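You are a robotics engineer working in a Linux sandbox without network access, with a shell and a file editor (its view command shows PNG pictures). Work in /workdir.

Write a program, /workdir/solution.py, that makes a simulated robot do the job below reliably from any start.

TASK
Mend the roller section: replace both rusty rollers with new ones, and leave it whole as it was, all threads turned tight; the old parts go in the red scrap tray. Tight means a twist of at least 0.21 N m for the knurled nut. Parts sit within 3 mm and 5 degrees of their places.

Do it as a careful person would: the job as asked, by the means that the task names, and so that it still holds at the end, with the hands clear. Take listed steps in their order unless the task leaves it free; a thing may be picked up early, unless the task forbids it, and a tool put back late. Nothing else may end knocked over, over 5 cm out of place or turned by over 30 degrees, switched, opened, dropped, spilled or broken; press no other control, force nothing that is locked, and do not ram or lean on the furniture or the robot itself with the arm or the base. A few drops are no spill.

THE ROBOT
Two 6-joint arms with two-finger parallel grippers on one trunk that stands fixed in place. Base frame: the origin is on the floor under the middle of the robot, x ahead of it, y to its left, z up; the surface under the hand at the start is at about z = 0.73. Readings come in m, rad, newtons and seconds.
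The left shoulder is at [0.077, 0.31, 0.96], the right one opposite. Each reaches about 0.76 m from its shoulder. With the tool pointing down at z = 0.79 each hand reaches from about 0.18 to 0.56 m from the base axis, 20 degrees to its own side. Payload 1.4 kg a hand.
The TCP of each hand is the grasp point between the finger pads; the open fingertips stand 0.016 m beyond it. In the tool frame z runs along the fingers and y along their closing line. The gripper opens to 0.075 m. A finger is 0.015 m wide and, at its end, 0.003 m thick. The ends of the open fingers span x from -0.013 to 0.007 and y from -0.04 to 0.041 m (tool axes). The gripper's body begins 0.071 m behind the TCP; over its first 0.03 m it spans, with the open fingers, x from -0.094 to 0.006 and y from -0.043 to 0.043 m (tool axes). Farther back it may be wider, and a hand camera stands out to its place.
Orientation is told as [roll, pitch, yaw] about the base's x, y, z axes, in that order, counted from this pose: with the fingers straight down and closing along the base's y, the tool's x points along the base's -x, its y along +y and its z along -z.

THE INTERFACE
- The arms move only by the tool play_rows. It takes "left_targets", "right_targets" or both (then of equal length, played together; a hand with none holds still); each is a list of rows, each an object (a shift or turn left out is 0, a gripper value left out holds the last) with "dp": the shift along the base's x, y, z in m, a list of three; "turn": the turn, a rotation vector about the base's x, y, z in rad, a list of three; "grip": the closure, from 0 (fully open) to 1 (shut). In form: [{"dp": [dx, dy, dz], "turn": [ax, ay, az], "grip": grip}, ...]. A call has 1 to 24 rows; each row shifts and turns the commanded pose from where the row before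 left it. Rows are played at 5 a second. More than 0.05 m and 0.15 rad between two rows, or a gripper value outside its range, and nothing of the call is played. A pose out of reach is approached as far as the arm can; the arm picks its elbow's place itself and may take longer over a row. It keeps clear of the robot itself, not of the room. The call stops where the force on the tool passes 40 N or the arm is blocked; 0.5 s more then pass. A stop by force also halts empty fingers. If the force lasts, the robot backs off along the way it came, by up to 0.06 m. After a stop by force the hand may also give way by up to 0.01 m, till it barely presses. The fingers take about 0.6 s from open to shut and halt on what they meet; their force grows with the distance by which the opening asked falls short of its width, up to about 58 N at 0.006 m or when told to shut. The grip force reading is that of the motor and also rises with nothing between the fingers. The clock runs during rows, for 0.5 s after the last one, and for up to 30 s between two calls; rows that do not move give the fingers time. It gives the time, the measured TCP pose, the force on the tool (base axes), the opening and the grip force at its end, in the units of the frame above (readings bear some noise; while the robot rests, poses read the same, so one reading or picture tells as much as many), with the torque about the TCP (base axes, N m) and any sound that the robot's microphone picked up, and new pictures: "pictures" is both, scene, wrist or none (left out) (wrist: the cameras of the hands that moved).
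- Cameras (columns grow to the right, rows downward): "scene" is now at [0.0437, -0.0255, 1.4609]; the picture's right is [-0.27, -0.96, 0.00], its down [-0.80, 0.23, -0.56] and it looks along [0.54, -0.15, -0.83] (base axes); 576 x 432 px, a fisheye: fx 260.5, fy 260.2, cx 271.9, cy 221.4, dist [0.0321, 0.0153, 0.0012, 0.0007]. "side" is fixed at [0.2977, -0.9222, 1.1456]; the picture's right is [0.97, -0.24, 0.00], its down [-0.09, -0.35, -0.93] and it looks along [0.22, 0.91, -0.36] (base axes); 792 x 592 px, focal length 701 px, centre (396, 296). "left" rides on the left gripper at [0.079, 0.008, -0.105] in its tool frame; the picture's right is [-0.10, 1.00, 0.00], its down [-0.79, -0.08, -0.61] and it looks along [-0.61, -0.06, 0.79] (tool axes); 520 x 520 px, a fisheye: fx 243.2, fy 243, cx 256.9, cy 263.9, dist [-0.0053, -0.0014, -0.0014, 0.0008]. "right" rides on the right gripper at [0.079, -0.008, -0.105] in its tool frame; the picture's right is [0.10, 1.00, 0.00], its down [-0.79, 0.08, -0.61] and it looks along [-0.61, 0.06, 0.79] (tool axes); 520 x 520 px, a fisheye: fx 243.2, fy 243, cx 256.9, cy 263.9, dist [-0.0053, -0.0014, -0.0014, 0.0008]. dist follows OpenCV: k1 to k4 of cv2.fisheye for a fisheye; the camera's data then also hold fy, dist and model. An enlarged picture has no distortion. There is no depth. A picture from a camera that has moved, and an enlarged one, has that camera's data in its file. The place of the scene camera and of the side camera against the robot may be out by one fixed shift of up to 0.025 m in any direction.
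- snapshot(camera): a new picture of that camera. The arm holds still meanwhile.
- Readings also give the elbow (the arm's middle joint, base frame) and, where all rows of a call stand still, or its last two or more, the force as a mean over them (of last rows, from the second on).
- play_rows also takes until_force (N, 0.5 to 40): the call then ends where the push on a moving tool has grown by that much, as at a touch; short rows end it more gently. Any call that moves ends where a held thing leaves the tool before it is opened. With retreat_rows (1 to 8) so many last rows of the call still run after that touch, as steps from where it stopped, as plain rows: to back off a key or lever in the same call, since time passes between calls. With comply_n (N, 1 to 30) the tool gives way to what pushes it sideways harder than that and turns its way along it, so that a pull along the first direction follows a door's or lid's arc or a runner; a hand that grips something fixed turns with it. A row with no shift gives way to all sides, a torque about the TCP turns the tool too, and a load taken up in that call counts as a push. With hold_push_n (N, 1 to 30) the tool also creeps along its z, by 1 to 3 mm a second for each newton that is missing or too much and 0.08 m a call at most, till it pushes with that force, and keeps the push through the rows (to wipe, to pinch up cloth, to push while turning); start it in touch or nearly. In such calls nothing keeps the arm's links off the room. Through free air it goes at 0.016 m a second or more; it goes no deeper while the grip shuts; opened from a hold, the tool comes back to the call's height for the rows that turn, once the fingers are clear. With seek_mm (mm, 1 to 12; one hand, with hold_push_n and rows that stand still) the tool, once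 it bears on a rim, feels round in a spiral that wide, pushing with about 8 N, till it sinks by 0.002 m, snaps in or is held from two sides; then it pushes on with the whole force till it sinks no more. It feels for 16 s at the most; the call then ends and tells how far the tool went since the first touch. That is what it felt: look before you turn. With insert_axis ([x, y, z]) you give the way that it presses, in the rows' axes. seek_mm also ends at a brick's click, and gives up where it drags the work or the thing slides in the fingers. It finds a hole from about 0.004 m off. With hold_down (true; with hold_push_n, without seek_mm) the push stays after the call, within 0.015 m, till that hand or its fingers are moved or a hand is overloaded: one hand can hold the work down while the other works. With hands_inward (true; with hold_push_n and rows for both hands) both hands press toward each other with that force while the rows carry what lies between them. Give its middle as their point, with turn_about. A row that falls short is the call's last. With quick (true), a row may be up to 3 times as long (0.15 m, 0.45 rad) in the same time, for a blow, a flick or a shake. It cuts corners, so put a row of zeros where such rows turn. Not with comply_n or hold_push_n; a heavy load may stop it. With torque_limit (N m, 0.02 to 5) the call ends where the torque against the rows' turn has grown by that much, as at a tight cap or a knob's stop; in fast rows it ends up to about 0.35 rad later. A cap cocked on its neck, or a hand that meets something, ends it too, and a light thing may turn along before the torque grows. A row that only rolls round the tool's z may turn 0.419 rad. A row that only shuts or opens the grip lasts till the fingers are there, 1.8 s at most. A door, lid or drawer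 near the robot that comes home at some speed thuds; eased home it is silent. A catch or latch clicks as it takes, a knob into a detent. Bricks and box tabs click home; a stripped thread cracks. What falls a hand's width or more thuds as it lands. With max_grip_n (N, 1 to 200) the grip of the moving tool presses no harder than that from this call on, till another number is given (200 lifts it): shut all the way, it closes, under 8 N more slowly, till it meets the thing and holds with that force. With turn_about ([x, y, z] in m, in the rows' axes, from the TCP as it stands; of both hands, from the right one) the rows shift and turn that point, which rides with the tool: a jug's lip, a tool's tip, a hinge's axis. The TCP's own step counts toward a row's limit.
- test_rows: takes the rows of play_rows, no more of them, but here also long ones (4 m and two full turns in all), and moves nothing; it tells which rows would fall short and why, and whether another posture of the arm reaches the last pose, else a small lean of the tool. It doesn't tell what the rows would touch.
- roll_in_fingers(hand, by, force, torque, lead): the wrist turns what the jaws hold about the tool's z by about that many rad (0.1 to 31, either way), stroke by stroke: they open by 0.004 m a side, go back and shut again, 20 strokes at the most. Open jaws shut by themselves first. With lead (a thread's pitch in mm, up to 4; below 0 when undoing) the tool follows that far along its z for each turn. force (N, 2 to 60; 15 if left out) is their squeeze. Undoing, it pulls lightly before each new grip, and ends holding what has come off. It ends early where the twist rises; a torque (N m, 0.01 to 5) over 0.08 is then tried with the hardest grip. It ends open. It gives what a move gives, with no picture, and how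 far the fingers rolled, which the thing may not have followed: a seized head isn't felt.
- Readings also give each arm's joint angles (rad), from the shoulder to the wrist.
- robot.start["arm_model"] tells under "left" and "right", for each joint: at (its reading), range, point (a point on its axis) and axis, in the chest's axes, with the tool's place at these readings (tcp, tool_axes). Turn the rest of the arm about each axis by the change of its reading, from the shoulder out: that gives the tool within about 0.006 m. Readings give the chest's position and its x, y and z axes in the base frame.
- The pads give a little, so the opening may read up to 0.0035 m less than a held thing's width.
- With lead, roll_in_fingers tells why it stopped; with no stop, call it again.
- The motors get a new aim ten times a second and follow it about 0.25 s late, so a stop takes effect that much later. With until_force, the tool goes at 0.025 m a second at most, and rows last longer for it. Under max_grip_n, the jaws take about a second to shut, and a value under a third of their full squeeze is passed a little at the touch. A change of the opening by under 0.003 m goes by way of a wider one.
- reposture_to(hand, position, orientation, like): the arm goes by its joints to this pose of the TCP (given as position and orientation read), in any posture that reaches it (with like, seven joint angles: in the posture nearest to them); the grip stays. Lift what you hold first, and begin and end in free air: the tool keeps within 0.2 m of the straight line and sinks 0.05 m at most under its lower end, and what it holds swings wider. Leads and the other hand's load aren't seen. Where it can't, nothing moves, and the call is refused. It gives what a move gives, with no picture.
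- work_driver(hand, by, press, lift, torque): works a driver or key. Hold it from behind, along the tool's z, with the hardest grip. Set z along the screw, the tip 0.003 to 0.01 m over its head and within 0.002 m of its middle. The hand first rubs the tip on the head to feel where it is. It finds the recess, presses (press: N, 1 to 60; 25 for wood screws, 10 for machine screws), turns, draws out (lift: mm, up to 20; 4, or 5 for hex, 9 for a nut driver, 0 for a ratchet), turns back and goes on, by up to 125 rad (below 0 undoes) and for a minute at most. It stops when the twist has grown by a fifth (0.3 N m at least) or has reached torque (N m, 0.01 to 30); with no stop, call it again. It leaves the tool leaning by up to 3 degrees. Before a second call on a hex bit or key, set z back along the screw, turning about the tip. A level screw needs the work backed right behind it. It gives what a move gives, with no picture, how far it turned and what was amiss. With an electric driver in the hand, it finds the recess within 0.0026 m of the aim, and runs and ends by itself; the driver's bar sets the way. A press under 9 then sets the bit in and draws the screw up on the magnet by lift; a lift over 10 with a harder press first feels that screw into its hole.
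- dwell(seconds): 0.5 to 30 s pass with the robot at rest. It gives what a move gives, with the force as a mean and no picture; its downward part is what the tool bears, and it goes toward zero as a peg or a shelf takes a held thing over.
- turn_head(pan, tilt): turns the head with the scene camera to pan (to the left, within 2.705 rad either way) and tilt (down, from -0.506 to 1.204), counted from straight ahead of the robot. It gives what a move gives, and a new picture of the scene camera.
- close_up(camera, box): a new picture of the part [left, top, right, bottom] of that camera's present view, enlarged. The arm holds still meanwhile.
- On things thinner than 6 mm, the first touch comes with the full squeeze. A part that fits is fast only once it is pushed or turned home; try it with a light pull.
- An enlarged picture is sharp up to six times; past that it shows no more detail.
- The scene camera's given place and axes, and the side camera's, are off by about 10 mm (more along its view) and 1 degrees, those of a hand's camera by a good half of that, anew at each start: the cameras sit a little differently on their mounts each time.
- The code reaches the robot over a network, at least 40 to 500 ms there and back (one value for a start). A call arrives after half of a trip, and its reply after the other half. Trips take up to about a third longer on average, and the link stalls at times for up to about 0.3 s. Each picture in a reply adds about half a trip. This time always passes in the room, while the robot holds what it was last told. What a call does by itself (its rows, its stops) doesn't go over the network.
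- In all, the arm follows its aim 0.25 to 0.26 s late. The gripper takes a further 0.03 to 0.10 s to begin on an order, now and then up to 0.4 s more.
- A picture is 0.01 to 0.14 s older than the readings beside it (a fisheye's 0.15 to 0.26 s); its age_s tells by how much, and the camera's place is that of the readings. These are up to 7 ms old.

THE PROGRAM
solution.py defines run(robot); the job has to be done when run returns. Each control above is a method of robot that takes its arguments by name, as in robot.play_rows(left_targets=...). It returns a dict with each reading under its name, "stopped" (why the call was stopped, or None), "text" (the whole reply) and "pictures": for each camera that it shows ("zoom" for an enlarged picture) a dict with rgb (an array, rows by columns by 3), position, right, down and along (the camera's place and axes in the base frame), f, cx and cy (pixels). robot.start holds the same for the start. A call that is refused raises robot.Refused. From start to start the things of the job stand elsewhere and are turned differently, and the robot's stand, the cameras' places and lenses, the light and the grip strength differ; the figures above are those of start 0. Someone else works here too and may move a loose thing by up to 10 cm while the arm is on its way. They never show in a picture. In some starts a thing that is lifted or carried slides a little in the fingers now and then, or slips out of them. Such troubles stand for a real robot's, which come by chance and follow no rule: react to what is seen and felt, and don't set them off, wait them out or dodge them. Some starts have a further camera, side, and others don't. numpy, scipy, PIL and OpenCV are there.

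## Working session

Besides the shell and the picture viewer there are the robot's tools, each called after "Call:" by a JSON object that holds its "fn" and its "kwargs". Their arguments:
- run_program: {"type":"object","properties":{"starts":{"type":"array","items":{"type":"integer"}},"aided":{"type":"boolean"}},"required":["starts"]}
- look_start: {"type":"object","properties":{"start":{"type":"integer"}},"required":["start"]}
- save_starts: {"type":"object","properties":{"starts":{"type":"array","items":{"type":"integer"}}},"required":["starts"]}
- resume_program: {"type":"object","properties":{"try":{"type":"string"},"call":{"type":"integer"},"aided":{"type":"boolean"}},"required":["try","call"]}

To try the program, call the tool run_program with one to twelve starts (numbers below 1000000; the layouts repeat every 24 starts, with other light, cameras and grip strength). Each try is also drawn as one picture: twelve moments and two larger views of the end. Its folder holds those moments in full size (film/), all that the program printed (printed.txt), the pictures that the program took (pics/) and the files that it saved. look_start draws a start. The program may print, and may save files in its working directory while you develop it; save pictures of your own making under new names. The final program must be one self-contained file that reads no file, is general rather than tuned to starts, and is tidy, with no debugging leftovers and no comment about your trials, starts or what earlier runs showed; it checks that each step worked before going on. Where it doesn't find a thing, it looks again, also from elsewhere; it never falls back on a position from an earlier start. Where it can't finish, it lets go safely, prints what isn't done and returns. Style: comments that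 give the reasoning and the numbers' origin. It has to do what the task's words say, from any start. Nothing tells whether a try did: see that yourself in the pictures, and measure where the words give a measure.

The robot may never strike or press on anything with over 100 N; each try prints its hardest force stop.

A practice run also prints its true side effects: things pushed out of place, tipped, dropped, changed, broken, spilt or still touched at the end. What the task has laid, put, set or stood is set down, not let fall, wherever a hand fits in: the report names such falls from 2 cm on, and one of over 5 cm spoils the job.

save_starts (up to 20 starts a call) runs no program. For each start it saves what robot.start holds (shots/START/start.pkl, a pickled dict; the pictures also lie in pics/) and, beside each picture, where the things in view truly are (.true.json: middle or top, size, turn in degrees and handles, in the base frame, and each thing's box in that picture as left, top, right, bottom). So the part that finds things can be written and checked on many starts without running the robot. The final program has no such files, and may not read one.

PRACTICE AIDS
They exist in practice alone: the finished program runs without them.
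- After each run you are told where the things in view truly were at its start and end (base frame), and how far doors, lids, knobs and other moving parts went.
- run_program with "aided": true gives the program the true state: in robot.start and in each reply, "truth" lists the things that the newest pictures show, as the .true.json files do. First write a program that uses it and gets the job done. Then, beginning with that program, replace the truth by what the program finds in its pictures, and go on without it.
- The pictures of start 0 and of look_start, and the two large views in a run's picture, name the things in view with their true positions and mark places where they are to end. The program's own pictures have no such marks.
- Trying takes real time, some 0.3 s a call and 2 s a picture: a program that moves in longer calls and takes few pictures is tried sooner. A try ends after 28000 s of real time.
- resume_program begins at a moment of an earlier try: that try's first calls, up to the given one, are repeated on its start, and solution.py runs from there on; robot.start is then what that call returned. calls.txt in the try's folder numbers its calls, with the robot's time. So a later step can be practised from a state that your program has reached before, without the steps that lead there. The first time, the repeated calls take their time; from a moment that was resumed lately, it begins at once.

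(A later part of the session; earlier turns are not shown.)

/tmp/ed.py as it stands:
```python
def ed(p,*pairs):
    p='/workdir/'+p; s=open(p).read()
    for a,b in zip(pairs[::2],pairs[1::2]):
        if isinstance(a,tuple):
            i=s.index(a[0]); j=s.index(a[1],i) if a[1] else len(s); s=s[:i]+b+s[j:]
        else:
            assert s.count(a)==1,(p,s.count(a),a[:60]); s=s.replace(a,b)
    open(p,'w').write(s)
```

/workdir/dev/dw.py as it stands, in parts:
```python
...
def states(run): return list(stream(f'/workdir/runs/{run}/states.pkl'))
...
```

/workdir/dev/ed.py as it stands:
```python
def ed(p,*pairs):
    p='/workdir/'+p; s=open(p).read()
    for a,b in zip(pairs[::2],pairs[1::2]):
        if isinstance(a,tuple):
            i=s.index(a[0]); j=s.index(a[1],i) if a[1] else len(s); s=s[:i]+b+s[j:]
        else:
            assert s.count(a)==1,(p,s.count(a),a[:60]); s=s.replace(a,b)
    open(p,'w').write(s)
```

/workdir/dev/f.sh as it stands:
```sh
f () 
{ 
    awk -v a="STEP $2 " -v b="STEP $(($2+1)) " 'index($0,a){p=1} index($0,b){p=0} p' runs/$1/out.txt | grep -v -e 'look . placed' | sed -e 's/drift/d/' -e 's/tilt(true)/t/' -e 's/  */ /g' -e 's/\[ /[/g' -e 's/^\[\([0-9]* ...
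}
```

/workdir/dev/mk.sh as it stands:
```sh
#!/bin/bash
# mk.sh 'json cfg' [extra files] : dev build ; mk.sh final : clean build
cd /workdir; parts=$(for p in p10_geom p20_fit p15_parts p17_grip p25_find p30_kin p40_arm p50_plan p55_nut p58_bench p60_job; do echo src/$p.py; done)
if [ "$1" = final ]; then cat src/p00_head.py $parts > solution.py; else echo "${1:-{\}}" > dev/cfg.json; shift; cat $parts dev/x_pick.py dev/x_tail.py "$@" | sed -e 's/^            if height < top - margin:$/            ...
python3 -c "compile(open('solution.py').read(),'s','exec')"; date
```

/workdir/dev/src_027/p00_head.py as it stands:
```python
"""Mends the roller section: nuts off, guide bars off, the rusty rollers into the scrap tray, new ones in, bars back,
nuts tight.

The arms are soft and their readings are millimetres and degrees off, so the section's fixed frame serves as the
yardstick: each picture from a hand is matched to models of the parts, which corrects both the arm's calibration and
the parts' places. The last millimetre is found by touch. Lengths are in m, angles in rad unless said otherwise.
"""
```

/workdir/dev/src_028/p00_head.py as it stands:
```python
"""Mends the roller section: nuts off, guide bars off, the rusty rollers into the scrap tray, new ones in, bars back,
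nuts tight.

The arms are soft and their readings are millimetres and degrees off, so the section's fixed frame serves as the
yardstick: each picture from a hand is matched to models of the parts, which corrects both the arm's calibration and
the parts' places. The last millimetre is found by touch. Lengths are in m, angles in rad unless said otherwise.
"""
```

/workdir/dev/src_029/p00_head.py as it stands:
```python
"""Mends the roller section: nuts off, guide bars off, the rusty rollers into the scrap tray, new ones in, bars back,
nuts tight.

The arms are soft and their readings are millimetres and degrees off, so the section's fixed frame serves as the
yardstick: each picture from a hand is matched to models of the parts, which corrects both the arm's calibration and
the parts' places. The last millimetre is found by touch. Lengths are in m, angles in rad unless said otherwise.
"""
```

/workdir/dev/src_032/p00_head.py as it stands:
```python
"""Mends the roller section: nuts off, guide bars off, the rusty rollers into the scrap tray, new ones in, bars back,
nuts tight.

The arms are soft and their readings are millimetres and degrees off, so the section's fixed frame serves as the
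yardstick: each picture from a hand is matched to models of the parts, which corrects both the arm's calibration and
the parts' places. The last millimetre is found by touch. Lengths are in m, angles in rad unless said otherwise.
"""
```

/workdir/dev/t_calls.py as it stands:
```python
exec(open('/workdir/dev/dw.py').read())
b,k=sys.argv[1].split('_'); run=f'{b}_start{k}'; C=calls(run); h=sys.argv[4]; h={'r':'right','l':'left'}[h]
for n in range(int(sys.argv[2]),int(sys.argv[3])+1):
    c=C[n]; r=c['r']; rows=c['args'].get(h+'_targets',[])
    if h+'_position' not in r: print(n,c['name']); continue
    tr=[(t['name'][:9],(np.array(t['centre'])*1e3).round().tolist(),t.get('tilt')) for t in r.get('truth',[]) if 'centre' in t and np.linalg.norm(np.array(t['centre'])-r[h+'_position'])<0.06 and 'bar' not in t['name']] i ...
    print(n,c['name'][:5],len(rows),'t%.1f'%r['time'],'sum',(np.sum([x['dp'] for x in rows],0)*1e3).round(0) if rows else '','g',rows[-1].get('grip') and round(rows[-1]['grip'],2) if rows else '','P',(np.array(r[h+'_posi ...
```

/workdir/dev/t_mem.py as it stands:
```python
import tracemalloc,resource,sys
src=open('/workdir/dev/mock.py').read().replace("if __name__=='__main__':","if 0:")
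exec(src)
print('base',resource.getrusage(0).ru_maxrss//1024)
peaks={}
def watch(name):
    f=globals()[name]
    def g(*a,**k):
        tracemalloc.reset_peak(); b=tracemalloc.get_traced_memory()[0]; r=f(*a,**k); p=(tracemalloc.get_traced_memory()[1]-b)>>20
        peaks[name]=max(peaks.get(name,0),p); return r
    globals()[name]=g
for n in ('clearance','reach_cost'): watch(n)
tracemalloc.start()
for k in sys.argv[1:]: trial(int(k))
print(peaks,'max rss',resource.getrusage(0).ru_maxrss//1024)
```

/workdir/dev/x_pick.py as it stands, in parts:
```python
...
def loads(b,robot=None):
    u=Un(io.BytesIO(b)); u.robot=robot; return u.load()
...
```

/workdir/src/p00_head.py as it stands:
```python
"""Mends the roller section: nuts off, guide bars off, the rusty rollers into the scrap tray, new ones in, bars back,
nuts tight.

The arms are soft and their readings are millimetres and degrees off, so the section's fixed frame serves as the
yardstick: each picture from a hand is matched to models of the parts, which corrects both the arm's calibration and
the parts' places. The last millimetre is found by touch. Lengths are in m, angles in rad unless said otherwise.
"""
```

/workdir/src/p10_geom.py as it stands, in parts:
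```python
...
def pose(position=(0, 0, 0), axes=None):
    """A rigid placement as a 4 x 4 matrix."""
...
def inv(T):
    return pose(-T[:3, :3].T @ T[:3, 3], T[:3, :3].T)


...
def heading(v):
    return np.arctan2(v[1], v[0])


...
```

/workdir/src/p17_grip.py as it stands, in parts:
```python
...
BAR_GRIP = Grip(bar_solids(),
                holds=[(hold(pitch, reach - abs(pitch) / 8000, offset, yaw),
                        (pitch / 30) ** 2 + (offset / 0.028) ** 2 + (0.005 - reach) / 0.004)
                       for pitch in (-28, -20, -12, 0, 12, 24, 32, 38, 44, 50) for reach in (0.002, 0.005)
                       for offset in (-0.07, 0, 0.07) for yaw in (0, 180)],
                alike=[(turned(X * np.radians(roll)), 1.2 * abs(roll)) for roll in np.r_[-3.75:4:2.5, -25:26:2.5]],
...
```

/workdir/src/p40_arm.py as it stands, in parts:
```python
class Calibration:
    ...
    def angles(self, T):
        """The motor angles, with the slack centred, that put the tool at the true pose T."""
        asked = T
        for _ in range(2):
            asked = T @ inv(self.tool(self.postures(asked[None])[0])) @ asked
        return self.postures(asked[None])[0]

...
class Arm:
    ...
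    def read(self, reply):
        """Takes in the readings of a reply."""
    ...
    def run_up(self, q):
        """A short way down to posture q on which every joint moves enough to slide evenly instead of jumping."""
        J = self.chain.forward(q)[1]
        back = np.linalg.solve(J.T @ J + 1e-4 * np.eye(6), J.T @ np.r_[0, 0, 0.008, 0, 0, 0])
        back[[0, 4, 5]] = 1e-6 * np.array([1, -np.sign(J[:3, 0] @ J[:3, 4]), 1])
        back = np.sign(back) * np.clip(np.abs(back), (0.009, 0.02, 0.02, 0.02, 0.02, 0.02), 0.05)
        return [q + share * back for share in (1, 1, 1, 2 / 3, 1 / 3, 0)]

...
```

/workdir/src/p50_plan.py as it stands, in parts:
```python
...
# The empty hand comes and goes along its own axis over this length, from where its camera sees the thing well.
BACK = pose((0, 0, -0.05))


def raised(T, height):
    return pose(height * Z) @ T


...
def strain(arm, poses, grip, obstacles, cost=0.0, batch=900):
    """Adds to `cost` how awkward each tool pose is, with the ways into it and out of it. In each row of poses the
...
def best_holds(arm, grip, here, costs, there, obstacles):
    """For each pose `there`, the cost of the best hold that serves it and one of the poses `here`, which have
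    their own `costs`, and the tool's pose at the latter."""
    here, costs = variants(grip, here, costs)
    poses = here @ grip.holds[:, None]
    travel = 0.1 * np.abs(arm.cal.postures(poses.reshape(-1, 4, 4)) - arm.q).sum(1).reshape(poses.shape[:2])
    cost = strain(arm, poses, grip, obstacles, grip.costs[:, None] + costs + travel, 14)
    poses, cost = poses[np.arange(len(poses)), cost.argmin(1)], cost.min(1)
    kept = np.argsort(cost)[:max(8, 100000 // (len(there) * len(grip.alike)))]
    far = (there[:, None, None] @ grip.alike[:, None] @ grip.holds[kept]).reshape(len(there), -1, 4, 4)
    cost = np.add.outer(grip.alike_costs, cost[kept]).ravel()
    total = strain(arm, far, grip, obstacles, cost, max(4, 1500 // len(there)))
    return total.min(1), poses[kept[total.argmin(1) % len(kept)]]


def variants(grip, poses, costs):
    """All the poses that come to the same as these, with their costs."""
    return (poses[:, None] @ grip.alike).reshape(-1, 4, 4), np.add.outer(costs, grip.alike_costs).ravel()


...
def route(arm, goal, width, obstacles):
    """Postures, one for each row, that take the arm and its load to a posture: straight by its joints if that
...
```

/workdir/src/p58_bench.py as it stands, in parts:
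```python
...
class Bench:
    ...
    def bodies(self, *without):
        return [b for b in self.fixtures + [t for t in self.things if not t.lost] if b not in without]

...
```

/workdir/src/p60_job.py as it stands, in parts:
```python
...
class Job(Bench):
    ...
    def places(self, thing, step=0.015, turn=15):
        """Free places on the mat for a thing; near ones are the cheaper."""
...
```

```bash
cd /workdir; python3 - <<'E'
exec(open('/workdir/dev/ed.py').read())
ed('src/p50_plan.py',
'''BACK = pose((0, 0, -0.05))
''','''BACK = pose((0, 0, -0.05))
# No more poses than this are weighed at once; they take some 60 MB and a second or two.
MOST_POSES = 100000
''',
'''    here, costs = variants(grip, here, costs)
''','''    cheap = np.argsort(costs)[:MOST_POSES // (len(grip.holds) * len(grip.alike))]
    here, costs = variants(grip, here[cheap], np.take(costs, cheap))
''',
'max(8, 100000 // (len(there)','max(8, MOST_POSES // (len(there)')
E
python3 dev/t_mem.py 22 | cut -c1-300; dev/mk.sh '{}'
```

```text
base 82
22 robot 1277s calls 375 pics 58 cpu 101s  turn[r lean10 win230] turn[r lean35 win100] bar[r off-3 p0 t0](-154,24,-90) bar[r off-16 p44 t-2](-206,64,90) rus[r off-4 p15 t0]{0,27,9} rus[r off17 p15 t24]{0,-40,0} new[l off26 p-15 t0] new[l off-3 p0 t0] bar[r off-16 p44 t0] bar[r off-3 p-0 t-0] turn[r 
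{'clearance': 53, 'reach_cost': 67} max rss 206
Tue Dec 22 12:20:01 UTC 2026
```

Call:
{"fn": "run_program", "kwargs": {"starts": [300,250], "aided": true}}

```text
start 300: the program ran to its end; ended at 784 s after 200 calls; force stops 0; side effects: none; picture: runs/034_start300/film.png
truly, at the start (base frame, m): steel roller middle [0.38, 0.393, 0.758], turned -80.0 degrees; steel roller middle [0.445, 0.045, 0.774], turned -90.0 degrees; steel roller middle [0.547, 0.228, 0.75], turned -70.0 degrees; steel roller middle [0.445, -0.095, 0.774], turned -90.0 degrees; guide bar middle [0.352, 0.01, 0.789], turned -90.0 degrees; guide bar middle [0.538, 0.01, 0.789], turned -90.0 degrees; knurled nut middle [0.352, 0.01, 0.808], turned -90.0 degrees; knurled nut middle [0.538, 0.01, 0.808], turned -90.0 degrees; rusty roller middle [0.445, 0.115, 0.774], turned -90.0 degrees; rusty roller middle [0.445, -0.025, 0.774], turned -90.0 degrees; red scrap tray top [0.415, -0.325, 0.733], turned -90.0 degrees; roller cradle middle [0.386, 0.358, 0.74], turned -80.0 degrees; scrap tray middle [0.415, -0.325, 0.752], turned -90.0 degrees
truly, at the end (base frame, m): steel roller middle [0.38, 0.393, 0.758], turned -80.0 degrees; steel roller middle [0.445, 0.045, 0.774], turned -90.0 degrees; steel roller middle [0.547, 0.228, 0.75], turned -70.0 degrees; steel roller middle [0.445, -0.095, 0.774], turned -90.0 degrees; guide bar middle [0.295, -0.013, 0.739], turned -90.0 degrees; guide bar middle [0.562, 0.011, 0.739], turned -89.0 degrees; knurled nut middle [0.282, 0.208, 0.74], turned -56.0 degrees; knurled nut middle [0.399, 0.222, 0.74], turned -99.0 degrees; rusty roller middle [0.445, 0.115, 0.774], turned -90.0 degrees; rusty roller middle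 [0.445, -0.025, 0.774], turned -90.0 degrees; red scrap tray top [0.415, -0.325, 0.733], turned -90.0 degrees; divider middle [0.435, -0.755, 0.786], turned -90.0 degrees; spare reflector middle [0.395, 0.835, 0.739], turned 10.0 degrees; slotted stand middle [0.435, -0.805, 0.745], turned -90.0 degrees; order card middle [0.435, -0.856, 0.775], turned 0.0 degrees; roller cradle middle [0.386, 0.358, 0.74], turned -80.0 degrees
GIVEUP taking the bars off no way was found to move the bar

start 250: the program ran to its end; ended at 1175 s after 463 calls; force stops 0; side effects: none; picture: runs/034_start250/film.png
truly, at the start (base frame, m): steel roller middle [0.455, 0.591, 0.75], turned -139.0 degrees; steel roller middle [0.424, 0.417, 0.774], turned -45.0 degrees; steel roller middle [0.266, 0.354, 0.75], turned -127.0 degrees; steel roller middle [0.523, 0.318, 0.774], turned -45.0 degrees; guide bar middle [0.383, 0.327, 0.789], turned -45.0 degrees; guide bar middle [0.515, 0.458, 0.789], turned -45.0 degrees; knurled nut middle [0.383, 0.327, 0.808], turned -45.0 degrees; knurled nut middle [0.515, 0.458, 0.808], turned -45.0 degrees; rusty roller middle [0.375, 0.467, 0.774], turned -45.0 degrees; rusty roller middle [0.474, 0.368, 0.774], turned -45.0 degrees; red scrap tray top [0.665, 0.134, 0.733], turned -45.0 degrees; roller cradle middle [0.202, 0.598, 0.74], turned -45.0 degrees
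truly, at the end (base frame, m): steel roller middle [0.376, 0.467, 0.774], turned 135.0 degrees; steel roller middle [0.424, 0.417, 0.774], turned -45.0 degrees; steel roller middle [0.474, 0.368, 0.774], turned -45.0 degrees; steel roller middle [0.523, 0.318, 0.774], turned -45.0 degrees; guide bar middle [0.383, 0.327, 0.789], turned -45.0 degrees; guide bar middle [0.514, 0.458, 0.789], turned -45.0 degrees; knurled nut middle [0.383, 0.327, 0.808], turned -34.0 degrees; knurled nut middle [0.515, 0.458, 0.808], turned 149.0 degrees; rusty roller middle [0.653, 0.146, 0.754], turned 144.0 degrees; rusty roller middle [0.685, 0.095, 0.754], turned 135.0 degrees; red scrap tray top [0.665, 0.134, 0.733], turned -45.0 degrees; roller cradle middle [0.202, 0.598, 0.74], turned -45.0 degrees
```

```bash
cd /workdir; . dev/f.sh; head -7 runs/034_start300/out.txt | cut -c1-150; W=170 f 034_start300 10 | head -40; grep -E "CHANGE|SETBACK" runs/034_start300/out.txt | cut -c1-150 | head -8; grep CENTRE runs/034_start250/out.txt
```

```text
[0 0] STEP 0 survey cpu 0
[9 21]  frame [439.09   5.62 730.  ] -0.6 leaflet [array([148.4, -82.9,   0. ,  -3. ,   0. ])]
[9 21]    scrap tray [ -30.5 -334.2   -0.     0.1    0. ] 
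[9 21]    cradle [-58.2 344.5   0.5  10.1   0. ] err [ 0.8 -3.5 -9.5] yaw 0.1 tilt(true) 0.0
[9 21]    new roller [102.1 218.2  20.   19.9  -0.8] err [0.1 0.2 0. ] yaw -0.1 tilt(true) 0.0
[9 21]    new roller [-65.  383.9  28.   10.5  -0.9] err [0.  0.9 0. ] yaw 0.5 tilt(true) 0.0
[9 21] STEP 1 calibrate cpu 13
163 STEP 10 park bar cpu 51
163 plan bar[l off10 p-32 t-0]
169 reach True [-0.4 0.8 -1. 0.3 0.1 0.1]
173 grasp bar w 15.7 [95.4 -1.1 107.1 89.8 -0. ] slid [0.6 -1. 0. 0.8 0.4 -0.3] err [-0.6 -0.1 0.1] yaw 89.8 t 1.0
174 ! stopped in row 9 (left hand): the held thing left the tool; the commanded pose is now the measured one [('stopped in row 9 (left hand)', 'the held thing left the to
174 SETBACK stopped in row 9 (left hand): the held thing left the tool; the commanded pose is now the 
174 lower failed [55.8 24.5 215. 89.3 -2.2] F [-3.0, 1.9, -0.7]
179 SEARCH bar
184 found [117.2 0.7 9. -89.2 0.1] err [0.2 -0.3 0. ] yaw 89.8 t 0.0
184 RAKE bar [117.2 0.7 9. -89.2 0.1] cost inf pitch -0 err [0.2 -0.3 0. ] yaw 89.8 t 0.0
184 
184 SETBACK no way was found to move the bar
186 RAKE bar [117.2 0.7 9. -89.2 0.1] cost inf pitch -0 err [0.2 -0.3 0. ] yaw 89.8 t 0.0
186 
186 SETBACK no way was found to move the bar
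188 RAKE bar [117.2 0.7 9. -89.2 0.1] cost inf pitch -0 err [0.2 -0.3 0. ] yaw 89.8 t 0.0
188 
188 SETBACK no way was found to move the bar
190 RAKE bar [117.2 0.7 9. -89.2 0.1] cost inf pitch -0 err [0.2 -0.3 0. ] yaw 89.8 t 0.0
190 
190 SETBACK no way was found to move the bar
191 RAKE bar [117.2 0.7 9. -89.2 0.1] cost inf pitch -0 err [0.2 -0.3 0. ] yaw 89.8 t 0.0
191 
191 SETBACK no way was found to move the bar
192 RAKE bar [117.2 0.7 9. -89.2 0.1] cost inf pitch -0 err [0.2 -0.3 0. ] yaw 89.8 t 0.0
192 
192 SETBACK no way was found to move the bar
193 RAKE bar [117.2 0.7 9. -89.2 0.1] cost inf pitch -0 err [0.2 -0.3 0. ] yaw 89.8 t 0.0
193 
193 SETBACK no way was found to move the bar
195 RAKE bar [117.2 0.7 9. -89.2 0.1] cost inf pitch -0 err [0.2 -0.3 0. ] yaw 89.8 t 0.0
195 
195 SETBACK no way was found to move the bar
196 RAKE bar [117.2 0.7 9. -89.2 0.1] cost inf pitch -0 err [0.2 -0.3 0. ] yaw 89.8 t 0.0
196 
196 SETBACK no way was found to move the bar
197 RAKE bar [117.2 0.7 9. -89.2 0.1] cost inf pitch -0 err [0.2 -0.3 0. ] yaw 89.8 t 0.0
197 
197 SETBACK no way was found to move the bar
198 RAKE bar [117.2 0.7 9. -89.2 0.1] cost inf pitch -0 err [0.2 -0.3 0. ] yaw 89.8 t 0.0
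[174 612] SETBACK stopped in row 9 (left hand): the held thing left the tool; the commanded pose is now the 
[184 636] SETBACK no way was found to move the bar
[186 652] SETBACK no way was found to move the bar
[188 665] SETBACK no way was found to move the bar
[190 681] SETBACK no way was found to move the bar
[191 693] SETBACK no way was found to move the bar
[192 704] SETBACK no way was found to move the bar
[193 715] SETBACK no way was found to move the bar
[238 674]  CENTRE seat [  0.1 -35.1] 1.1 0.2
[263 729]  CENTRE seat [  1.3 105. ] 1.3 1.2 -0.1
```

View /workdir/runs/034_start300/film.png

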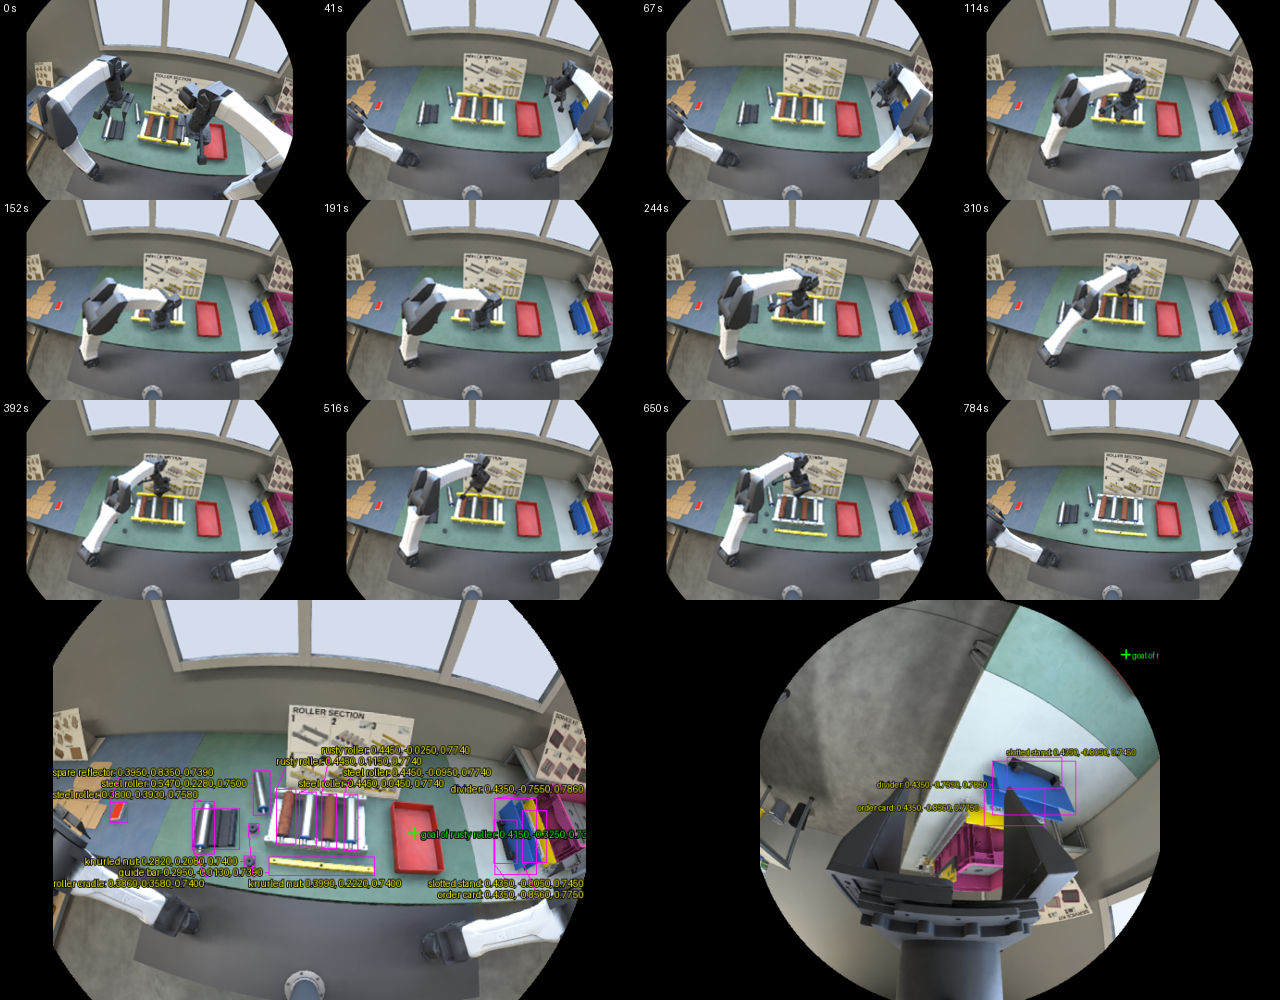

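```bash
cd /workdir; for d in runs/02[2-9]_* runs/03[1-4]_*; do [ -f $d/out.txt ] || continue; n=$(grep -c "STEP" $d/out.txt); inj=$(grep -c -i "inject" $d/out.txt); awk -v d=${d#runs/} -v n=$n -v inj=$inj '/STEP/{s=$4} /SETBACK stopped.*left the tool/{row=$7; getline; z=($0 ~ /lower failed/)?$0:""; sub(/.*failed/,"",z); sub(/F .*/,"",z); gsub(/ +/," ",z); o=o" | s"s" r"row z} /DONE|GIVEUP/{e=$3} END{if(o!="")print d,"steps",n,"inj",inj,e,o; else if (n>17) c++}' $d/out.txt; done | cut -c1-230; echo whole: $(for d in runs/02[2-9]_* runs/03[1-4]_*; do [ -f $d/out.txt ] && grep -l "STEP 18" $d/out.txt; done | wc -l)
```

```text
022_start10 steps 21 inj 0 DONE  | s10 r11
024_start28 steps 9 inj 0 GIVEUP  | s8 r9 | s8 r11 | s8 r8 | s8 r10 | s8 r11 | s8 r11
024_start52 steps 9 inj 0 GIVEUP  | s8 r11
025_start28 steps 9 inj 0 GIVEUP  | s8 r10 | s8 r7 | s8 r7 | s8 r10 | s8 r9 [ 62.9 -4.3 145.4 -89.2 -2.7] 
025_start52 steps 9 inj 0 GIVEUP  | s8 r9 [ 76.2 -11.3 157.7 -89. -2.3]  | s8 r10 | s8 r11
026_start28 steps 9 inj 0 DONE  | s8 r8 | s8 r5
027_start50 steps 21 inj 0 DONE  | s9 r13 [-147.8 30.3 67.3 89.2 -0.1] 
027_start57 steps 21 inj 0 DONE  | s9 r9 | s16 r12
027_start70 steps 15 inj 0 GIVEUP  | s13 r1 [ 69.6 219.6 108.6 -37.3 3.8]  | s14 r5 [ 9.1 105.5 88.8 0.9 2.6] 
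028_start28 steps 15 inj 0 GIVEUP  | s8 r3 | s8 r17 | s8 r5 | s9 r8 [100.7 5.6 124. -89.7 1.1] 
028_start52 steps 22 inj 0 DONE  | s8 r14 | s9 r11 | s8 r16 | s8 r19 | s8 r17
028_start70 steps 17 inj 2 GIVEUP  | s9 r9 [-125.2 13.7 123.9 -89.2 -2.4] 
028_start74 steps 17 inj 6 DONE  | s9 r13 [-151.9 26.8 64.4 89.3 0.1] 
028_start76 steps 21 inj 0 DONE  | s8 r7 | s8 r6 | s8 r6
028_start78 steps 17 inj 8 GIVEUP  | s16 r12 [-90.6 5.7 116.3 90. -0.3] 
029_start106 steps 11 inj 0 DONE  | s10 r7 [-125.3 -78. 133. -85.4 7.1] 
029_start117 steps 10 inj 0 DONE  | s8 r12 | s8 r9 | s8 r11
029_start148 steps 10 inj 0 DONE  | s8 r1 | s8 r13 | s8 r23 | s8 r8 | s8 r8 | s9 r3 | s9 r10 | s9 r23 | s9 r4
029_start97 steps 11 inj 0 DONE  | s9 r12 | s9 r12 | s9 r12 | s9 r12
031_start122 steps 10 inj 0 DONE  | s9 r15 [-184.9 97.9 98.1 -89.8 -0.3]  | s9 r9
031_start172 steps 13 inj 0 DONE  | s9 r5 | s9 r5 | s12 r5
031_start196 steps 10 inj 0 DONE  | s8 r5 | s9 r5 | s9 r5 | s9 r2 | s9 r5 | s9 r5 | s9 r5 | s9 r5
031_start220 steps 11 inj 0 DONE  | s8 r9 | s9 r5 | s9 r5 | s9 r6 | s9 r4
032_start240 steps 21 inj 0 DONE  | s16 r12
032_start244 steps 21 inj 0 DONE  | s10 r5 | s10 r5 | s10 r5
032_start249 steps 21 inj 0 DONE  | s14 r9
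032_start252 steps 21 inj 0 DONE  | s13 r10
032_start256 steps 21 inj 0 DONE  | s14 r10 [-19.3 130. 126. 0.7 0.3] 
034_start250 steps 21 inj 0 DONE  | s7 r14 [ 91.9 277.6 55.1 -72.4 -0.9] 
034_start300 steps 11 inj 0 GIVEUP  | s10 r9 [ 55.8 24.5 215. 89.3 -2.2] 
whole: 32
```

```bash
cd /workdir; cat > /tmp/a.py <<'E'
exec(open('/workdir/dev/dw.py').read())
run='034_start300'
st=[s for s in states(run) if s['n']==173 and s['what']=='grasp'][0]
job=loads(st['job']); job.mat=loads(open(f'runs/{run}/mat.pkl','rb').read()); arm=job.arms[1]; thing=arm.held
goals,costs=variants(BAR_GRIP,*job.places(thing))
cost = strain(arm, raised(goals, 0.003) @ inv(arm.grasp), BAR_GRIP, job.bodies(thing), costs)
goal=goals[cost.argmin()]; A=inv(job.frame.T)@goal; print(A[:3,3]*1e3,np.degrees(heading(A[:3,0])))
q=arm.run_up(arm.cal.angles(raised(goal,0.042)@inv(arm.grasp)))[0]
print(arm.q,q)
_c=clearance
def clearance(poses,balls,obs,*a):
    g=_c(poses,balls,obs); G=np.array([_c(poses,balls,[o]) for o in obs])
    print('gaps',(g*1e3).round(0),'by',G.argmin(0)); print('   bar u,z',[tuple(((inv(job.frame.T)@T@arm.grasp)[[0,2],3]*1e3).round().astype(int).tolist()) for T in poses]); return g
route(arm,q,arm.width,job.bodies(thing))
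E
python3 /tmp/a.py | cut -c1-260; python3 dev/t_calls.py 034_300 169 175 l | cut -c1-200
```

```text
[-202.92  -50.4     9.  ] 89.77848815924875
[ 0.44  1.04  0.79  0.97  1.04 -1.05] [ 1.02  0.35  2.22  0.01  1.28 -0.46]
gaps [17. 17. 22. 27. 24. 21. 19. 16. 13. 10.  0. -6. 13. 24. 27. 24. 12.] by [ 1  1  1  3  3  3  3  3  3  3  1  1  1 10 14 14  0]
   bar u,z [(95, 107), (82, 106), (68, 104), (52, 101), (35, 99), (18, 96), (-1, 93), (-20, 91), (-39, 88), (-59, 85), (-80, 82), (-100, 78), (-121, 75), (-141, 72), (-161, 68), (-182, 65), (-201, 62)]
gaps [17. 27. 30. 30. 30. 30. 30. 30. 30. 30. 30. 25. 19. 23. 30. 30. 30. 12. 12. 12.] by [1 1 0 0 0 0 0 0 0 0 0 1 1 1 0 0 0 0 0 0]
   bar u,z [(95, 107), (89, 117), (82, 125), (73, 134), (58, 131), (41, 129), (23, 126), (5, 124), (-15, 121), (-35, 118), (-55, 115), (-76, 111), (-97, 108), (-118, 104), (-139, 101), (-160, 97), (-181, 93), (-201, 89), (-201, 75), (-201, 62)]
gaps [17. 29. 30. 30. 30. 30. 30. 30. 30. 30. 30. 30. 30. 30. 30. 30. 30. 12. 13. 12.] by [1 1 0 0 0 0 0 0 0 0 0 0 0 0 0 0 0 0 0 0]
   bar u,z [(95, 107), (88, 119), (80, 130), (72, 140), (62, 150), (52, 159), (34, 156), (16, 153), (-4, 150), (-25, 147), (-46, 143), (-68, 140), (-90, 136), (-112, 132), (-135, 128), (-157, 123), (-179, 119), (-201, 114), (-201, 87), (-201, 62)]
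gaps [17. 30. 30. 30. 30. 30. 30. 30. 30. 30. 30. 30. 30. 30. 30. 30. 30. 30. 13. 13. 12.] by [1 0 0 0 0 0 0 0 0 0 0 0 0 0 0 0 0 0 0 0 0]
   bar u,z [(95, 107), (88, 122), (80, 135), (70, 147), (60, 159), (50, 170), (38, 180), (26, 189), (7, 186), (-14, 182), (-35, 178), (-58, 174), (-81, 169), (-105, 164), (-129, 160), (-153, 155), (-177, 149), (-201, 144), (-200, 116), (-200, 88), (-201, 62)]
gaps [17. 30. 30. 30. 30. 30. 30. 30. 30. 30. 30. 30. 30. 30. 30. 30. 30. 30. 30. 30. 23. 15. 14. 12.] by [1 0 0 0 0 0 0 0 0 0 0 0 0 0 0 0 0 0 0 0 0 0 0 0]
   bar u,z [(95, 107), (88, 125), (79, 141), (69, 157), (58, 171), (46, 185), (33, 198), (20, 210), (6, 220), (-8, 230), (-26, 225), (-45, 220), (-65, 215), (-86, 210), (-108, 205), (-131, 200), (-154, 195), (-178, 189), (-201, 184), (-199, 159), (-198, 133), 
gaps [17. 30. 30. 30. 30. 30. 30. 30. 30. 30. 30. 30. 30. 30. 30. 30. 30. 30. 30. 30. 30. 30. 30. 30. 30. 22. 18. 15. 12.] by [1 0 0 0 0 0 0 0 0 0 0 0 0 0 0 0 0 0 0 0 0 0 0 0 0 0 0 0 0]
   bar u,z [(95, 107), (88, 127), (79, 145), (70, 163), (59, 180), (48, 196), (36, 211), (23, 225), (9, 239), (-5, 251), (-20, 262), (-36, 272), (-52, 280), (-64, 275), (-77, 269), (-92, 264), (-107, 259), (-124, 253), (-142, 248), (-161, 244), (-181, 239), (-
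169 play_ 12 t601.0 sum [ 1. -0.  1.] g None P [539.1  16.8 805.9] w35.4 G 0.0 F [1.8, -1.3, 1.5]   
170 play_ 3 t602.6 sum [ 4. -5. 21.] g 1.0 P [538.2  15.8 806.8] w15.7 G 60.2 F [-4.9, 2.0, -1.0]   
171 play_ 11 t605.7 sum [ 8. -5. 80.] g None P [541.8  14.5 857.1] w15.7 G 59.8 F [3.5, -1.7, -3.4]   
172 dwell 0 t607.1 sum  g  P [541.9  14.5 857.3] w15.7 G 60.0 F [3.5, -2.0, -3.1]   
173 snapshot
174 play_ 16 t611.5 sum [-172.   51.  143.] g None P [500.8  42.4 963.6] w0.0 G 45.8 F [-3.0, 1.9, -0.7] stopped in row 9 (left hand): the held t  
175 dwell 0 t612.9 sum  g  P [501.6  41.7 952.2] w0.0 G 45.8 F [-4.6, 2.0, -0.4]   
```

```bash
cd /workdir; cat dev/e11.py; cat dev/e13.py | head -40; . dev/f.sh; W=150 f 034_start250 7 | tail -9
```

```text
# fault injector: lets go of what is carried at random moments
class I: rng=None; step=None; count=0; on=True
@hook(Arm,'play')
def _(f,s,aims,width,quick):
    job=S.job
    if job is None or not s.held or width is not None or not I.on: return f(s,aims,width,quick)
    if I.rng is None: I.rng=np.random.default_rng(int(abs(job.frame.T[0,3])*1e7)); I.nuts=I.rng.random()<CFG.get('nuts',0.25)
    p=CFG.get('rate',200); p=(2.5/p if I.nuts else 0) if s.held.kind is NUT else (0 if I.nuts else 1/p)
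    hit=np.flatnonzero(I.rng.random(len(aims))<p)
    if not len(hit) or I.step is s.held: return f(s,aims,width,quick)
    k=hit[0]; t=s.held; I.step=t
    f(s,aims[:k+1],None,quick); P('INJECT',t.kind.name,inF(t.T),'row',k,'of',len(aims))
    f(s,[aims[k]]*2,min(0.075,t.kind.grip.size+0.02),quick); job.write_off(s); s.sent=None
    raise Setback('injected slip')
CFG=json.load(open('/workdir/dev/cfg.json'))
_steps=Job.steps
def steps(s):
    for i,x in enumerate(_steps(s)):
        if i==7 and s.frame.T[0,3]>0.52 and abs(s.frame.T[1,3])<0.25 and CFG.get('far'): I.on=False; far_trials(s); return
        if i==17 and I.rng is not None and not I.nuts: return
        yield x
Job.steps=steps
def far_trials(job):
    nut=job.all_of(NUT)[1]; bar=job.all_of(BAR)[1]; P('STEP 7 x')
    job.attempt(job.take_off, nut)
    arm=job.arms[0]; n='right'; bar.seated=False
    def tool(pitch,roll,up):
        best=None
        for yaw in (0,180):
            for s in (-1,1):
                T=raised(bar.home,up)@turned(X*np.radians(roll*s))@hold(pitch,0.003-pitch/8000,0,yaw); q=arm.cal.postures(T[None])[0]
                if best is None or arm.chain.room(q).min()>best[0]: best=arm.chain.room(q).min(),T,s
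        return best
    def show(tag,T0):
        r=arm.reply; d=between(T0,arm.tool); return '%s x%.0f z%.1f w%.1f F%.0f,%.0f'%(tag,d[0]*1e3,d[2]*1e3,arm.width*1e3,r[n+'_contact_force'][0],r[n+'_contact_force'][2])
    trials=[(15,4,0),(15,0,5),(15,4,5),(25,4,5),(9,3,4),(25,8,0),(200,4,6),(40,6,6),(12,6,3)]
    trials=[trials[i] for i in np.random.default_rng(int(job.frame.T[0,3]*1e7)).permutation(len(trials))]
    for sq,bias,amp in trials:
        o=[]
        try:
            P('STEP 8 trial'); room,T,s=tool(44,18,0.001); arm.aim=T; out=job.frame.T[:3,0]
            job.go(arm,T@BACK,0.036); arm.carry(None); v=job.look(arm); bar.T=bar.home; job.locate(v,bar)
            arm.settle(T@BACK,0.004,0.03); arm.glide(T,0.04); arm.settle(T,0.0015,0.03)
            o=[show('at',T)]; arm.press(sq); o.append(show('shut',T)); A=arm.tool; arm.carry(bar)
            h=0
            for stage in range(4):
                ps=[]
                for k in range(16):
                    h=min(h+0.001,0.05); ps.append(arm.cal.angles(pose(h*Z+out*1e-3*(bias+amp*(1,1,-1,-1)[k%4]))@A))
                arm.follow(ps,1,free=False); o.append(show('up',T))
                if arm.tool[2,3]-A[2,3]>0.034: break
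            arm.rest(); arm.carry(bar); job.look(arm); tr=[t for t in S.truth if t['name']=='guide bar' and t['centre'][0]>0.6]
            P('TRIAL',sq,bias,amp,'room %.2f'%room,' | '.join(o),[(t['centre'][2],t['yaw'],t.get('tilt')) for t in tr])
            if arm.tool[2,3]-A[2,3]>0.03:
                bar.T=arm.tool@inv(A)@bar.home; arm.carry(bar); arm.glide(raised(A,0.045),0.03,free=False); arm.press(200); job.check_grasp(arm)
                P('STEP 9 seat'); job.attempt(job.seat,bar); bar.seated=False
            else:
                arm.carry(None); arm.glide(A,0.02,free=False,rest=2); arm.squeeze=200; arm.set_width(0.036); arm.glide(T@BACK,0.05)
        except Setback as e:
            P('TRIAL',sq,bias,amp,'FAIL',' | '.join(o)); arm.carry(None); bar.lost=False; job.recover()

# trials: a bar on its side; far bar with a force ramp
class Cap(Exception): pass
@hook(Arm,'play')
def _(f,s,*a):
    if S.n>CFG.get('cap',420): raise Cap()
    return f(s,*a)
CFG=json.load(open('/workdir/dev/cfg.json'))
class I: sq=30
@hook(Arm,'press')
def _(f,s,q): return f(s,I.sq if q==30 else q)
def tr(job,t):
    if S.F is None: return '',None
    c=[x for x in S.truth if x['name']==TN[t.kind.name] and 'centre' in x]
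    if not c: return '',None
    x=min(c,key=lambda x:np.linalg.norm(t.T[:3,3]-x['centre'])); return '%s yaw %.1f tilt %s'%((apply(inv(S.F),x['centre'])*1e3).round(1),np.degrees(wrap(np.radians(x['yaw'])-heading(S.F[:3,0]),np.pi)),x.get('tilt')),x.get('tilt')
def pick(job,thing):
    job.search(thing)
    if job.holder(thing): return
    arm,T,stops,costs=job.plan(thing,*job.places(thing))
    if not job.reach(arm,thing,T): raise Setback('moved')
    job.seize(arm,thing)
def extra(job):
    rng=np.random.default_rng(int(abs(job.frame.T[0,3])*1e7)); far=job.frame.T[0,3]>0.52 and abs(job.frame.T[1,3])<0.25
    k=int(far); nut=job.all_of(NUT)[k]; bar=job.all_of(BAR)[k]; n=7
    P('STEP 7 nut'); job.attempt(job.take_off,nut); job.reserved={}
    try:
      for i in range(9):
        n+=1; t0=S.t
        if far:
            I.sq=(30,20,42)[i%3]; P('STEP',n,'far',I.sq); job.attempt(pick,job,bar); P('RESULT pick',I.sq,'setbacks',job.setbacks)
        else:
            P('STEP',n,'tip'); job.attempt(job.park,bar); bar.solids=BAR_ON_SIDE; job.attempt(pick,job,bar); bar.solids=BAR_ON_SIDE
            job.attempt(job.stand_up,bar); job.attempt(job.search,bar); P('RESULT tipped',tr(job,bar)[0]); t0=S.t
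        job.attempt(job.seat,bar); job.look(job.out[0]); P('RESULT seat setbacks',job.setbacks,tr(job,bar)[0],'%.0f s'%(S.t-t0))
    except Cap: pass
65 grasp nut w 28.4 [-92.1 -0.7 110. -42.7 -0.1] slid [-1.6 -0.1 -0.9 0. -0.3 0. ] err [0.2 -0.4 4. ] yaw 0.0 t 0.0
68 grasp nut w 28.4 [97.9 240.4 29.4 77.1 -0.1] slid [0.1 0.1 -0.2 -0. -0. -0. ] err [-0.1 1. 5.4] yaw 0.0 t 1.0
68 CHANGE new roller [136.4 86.7 20. 82.3 -2.3] -> [146.3 137.3 20. 88.6 2.9] err [1.7 1.2 -0. ] yaw 2.6 t 0.0
68 lower None [97.9 240.4 29.4 77.1 -0.1] F [1.0, -1.3, 1.2]
70 ! stopped in row 14 (left hand): the held thing left the tool; the commanded pose is now the measured one [('stopped in row 14 (left hand)', 'the h
70 SETBACK stopped in row 14 (left hand): the held thing left the tool; the commanded pose is now the
70 lower failed [91.9 277.6 55.1 -72.4 -0.9] F [2.3, 2.2, -1.7]
77 SEARCH nut
80 found [73.7 273.4 14.3 -44.1 0. ] err [-0.2 1.5 4.3] yaw 0.0 t 0.0
```

```bash
cd /workdir; ls; wc -l src/*; cat dev/mk.sh
```

```text
dev
old
pics
runs
shots
solution.py
src
start0
tmp
     7 src/p00_head.py
   242 src/p10_geom.py
   108 src/p15_parts.py
    62 src/p17_grip.py
   187 src/p20_fit.py
   258 src/p25_find.py
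    59 src/p30_kin.py
   321 src/p40_arm.py
   222 src/p50_plan.py
   102 src/p55_nut.py
   271 src/p58_bench.py
   511 src/p60_job.py
  2350 total
#!/bin/bash
# mk.sh 'json cfg' [extra files] : dev build ; mk.sh final : clean build
cd /workdir; parts=$(for p in p10_geom p20_fit p15_parts p17_grip p25_find p30_kin p40_arm p50_plan p55_nut p58_bench p60_job; do echo src/$p.py; done)
if [ "$1" = final ]; then cat src/p00_head.py $parts > solution.py; else echo "${1:-{\}}" > dev/cfg.json; shift; cat $parts dev/x_pick.py dev/x_tail.py "$@" | sed -e 's/^            if height < top - margin:$/            DAB(arm, thing, aim, drift, landed, height, ledge)\n&/' > solution.py; fi
python3 -c "compile(open('solution.py').read(),'s','exec')"; date
```

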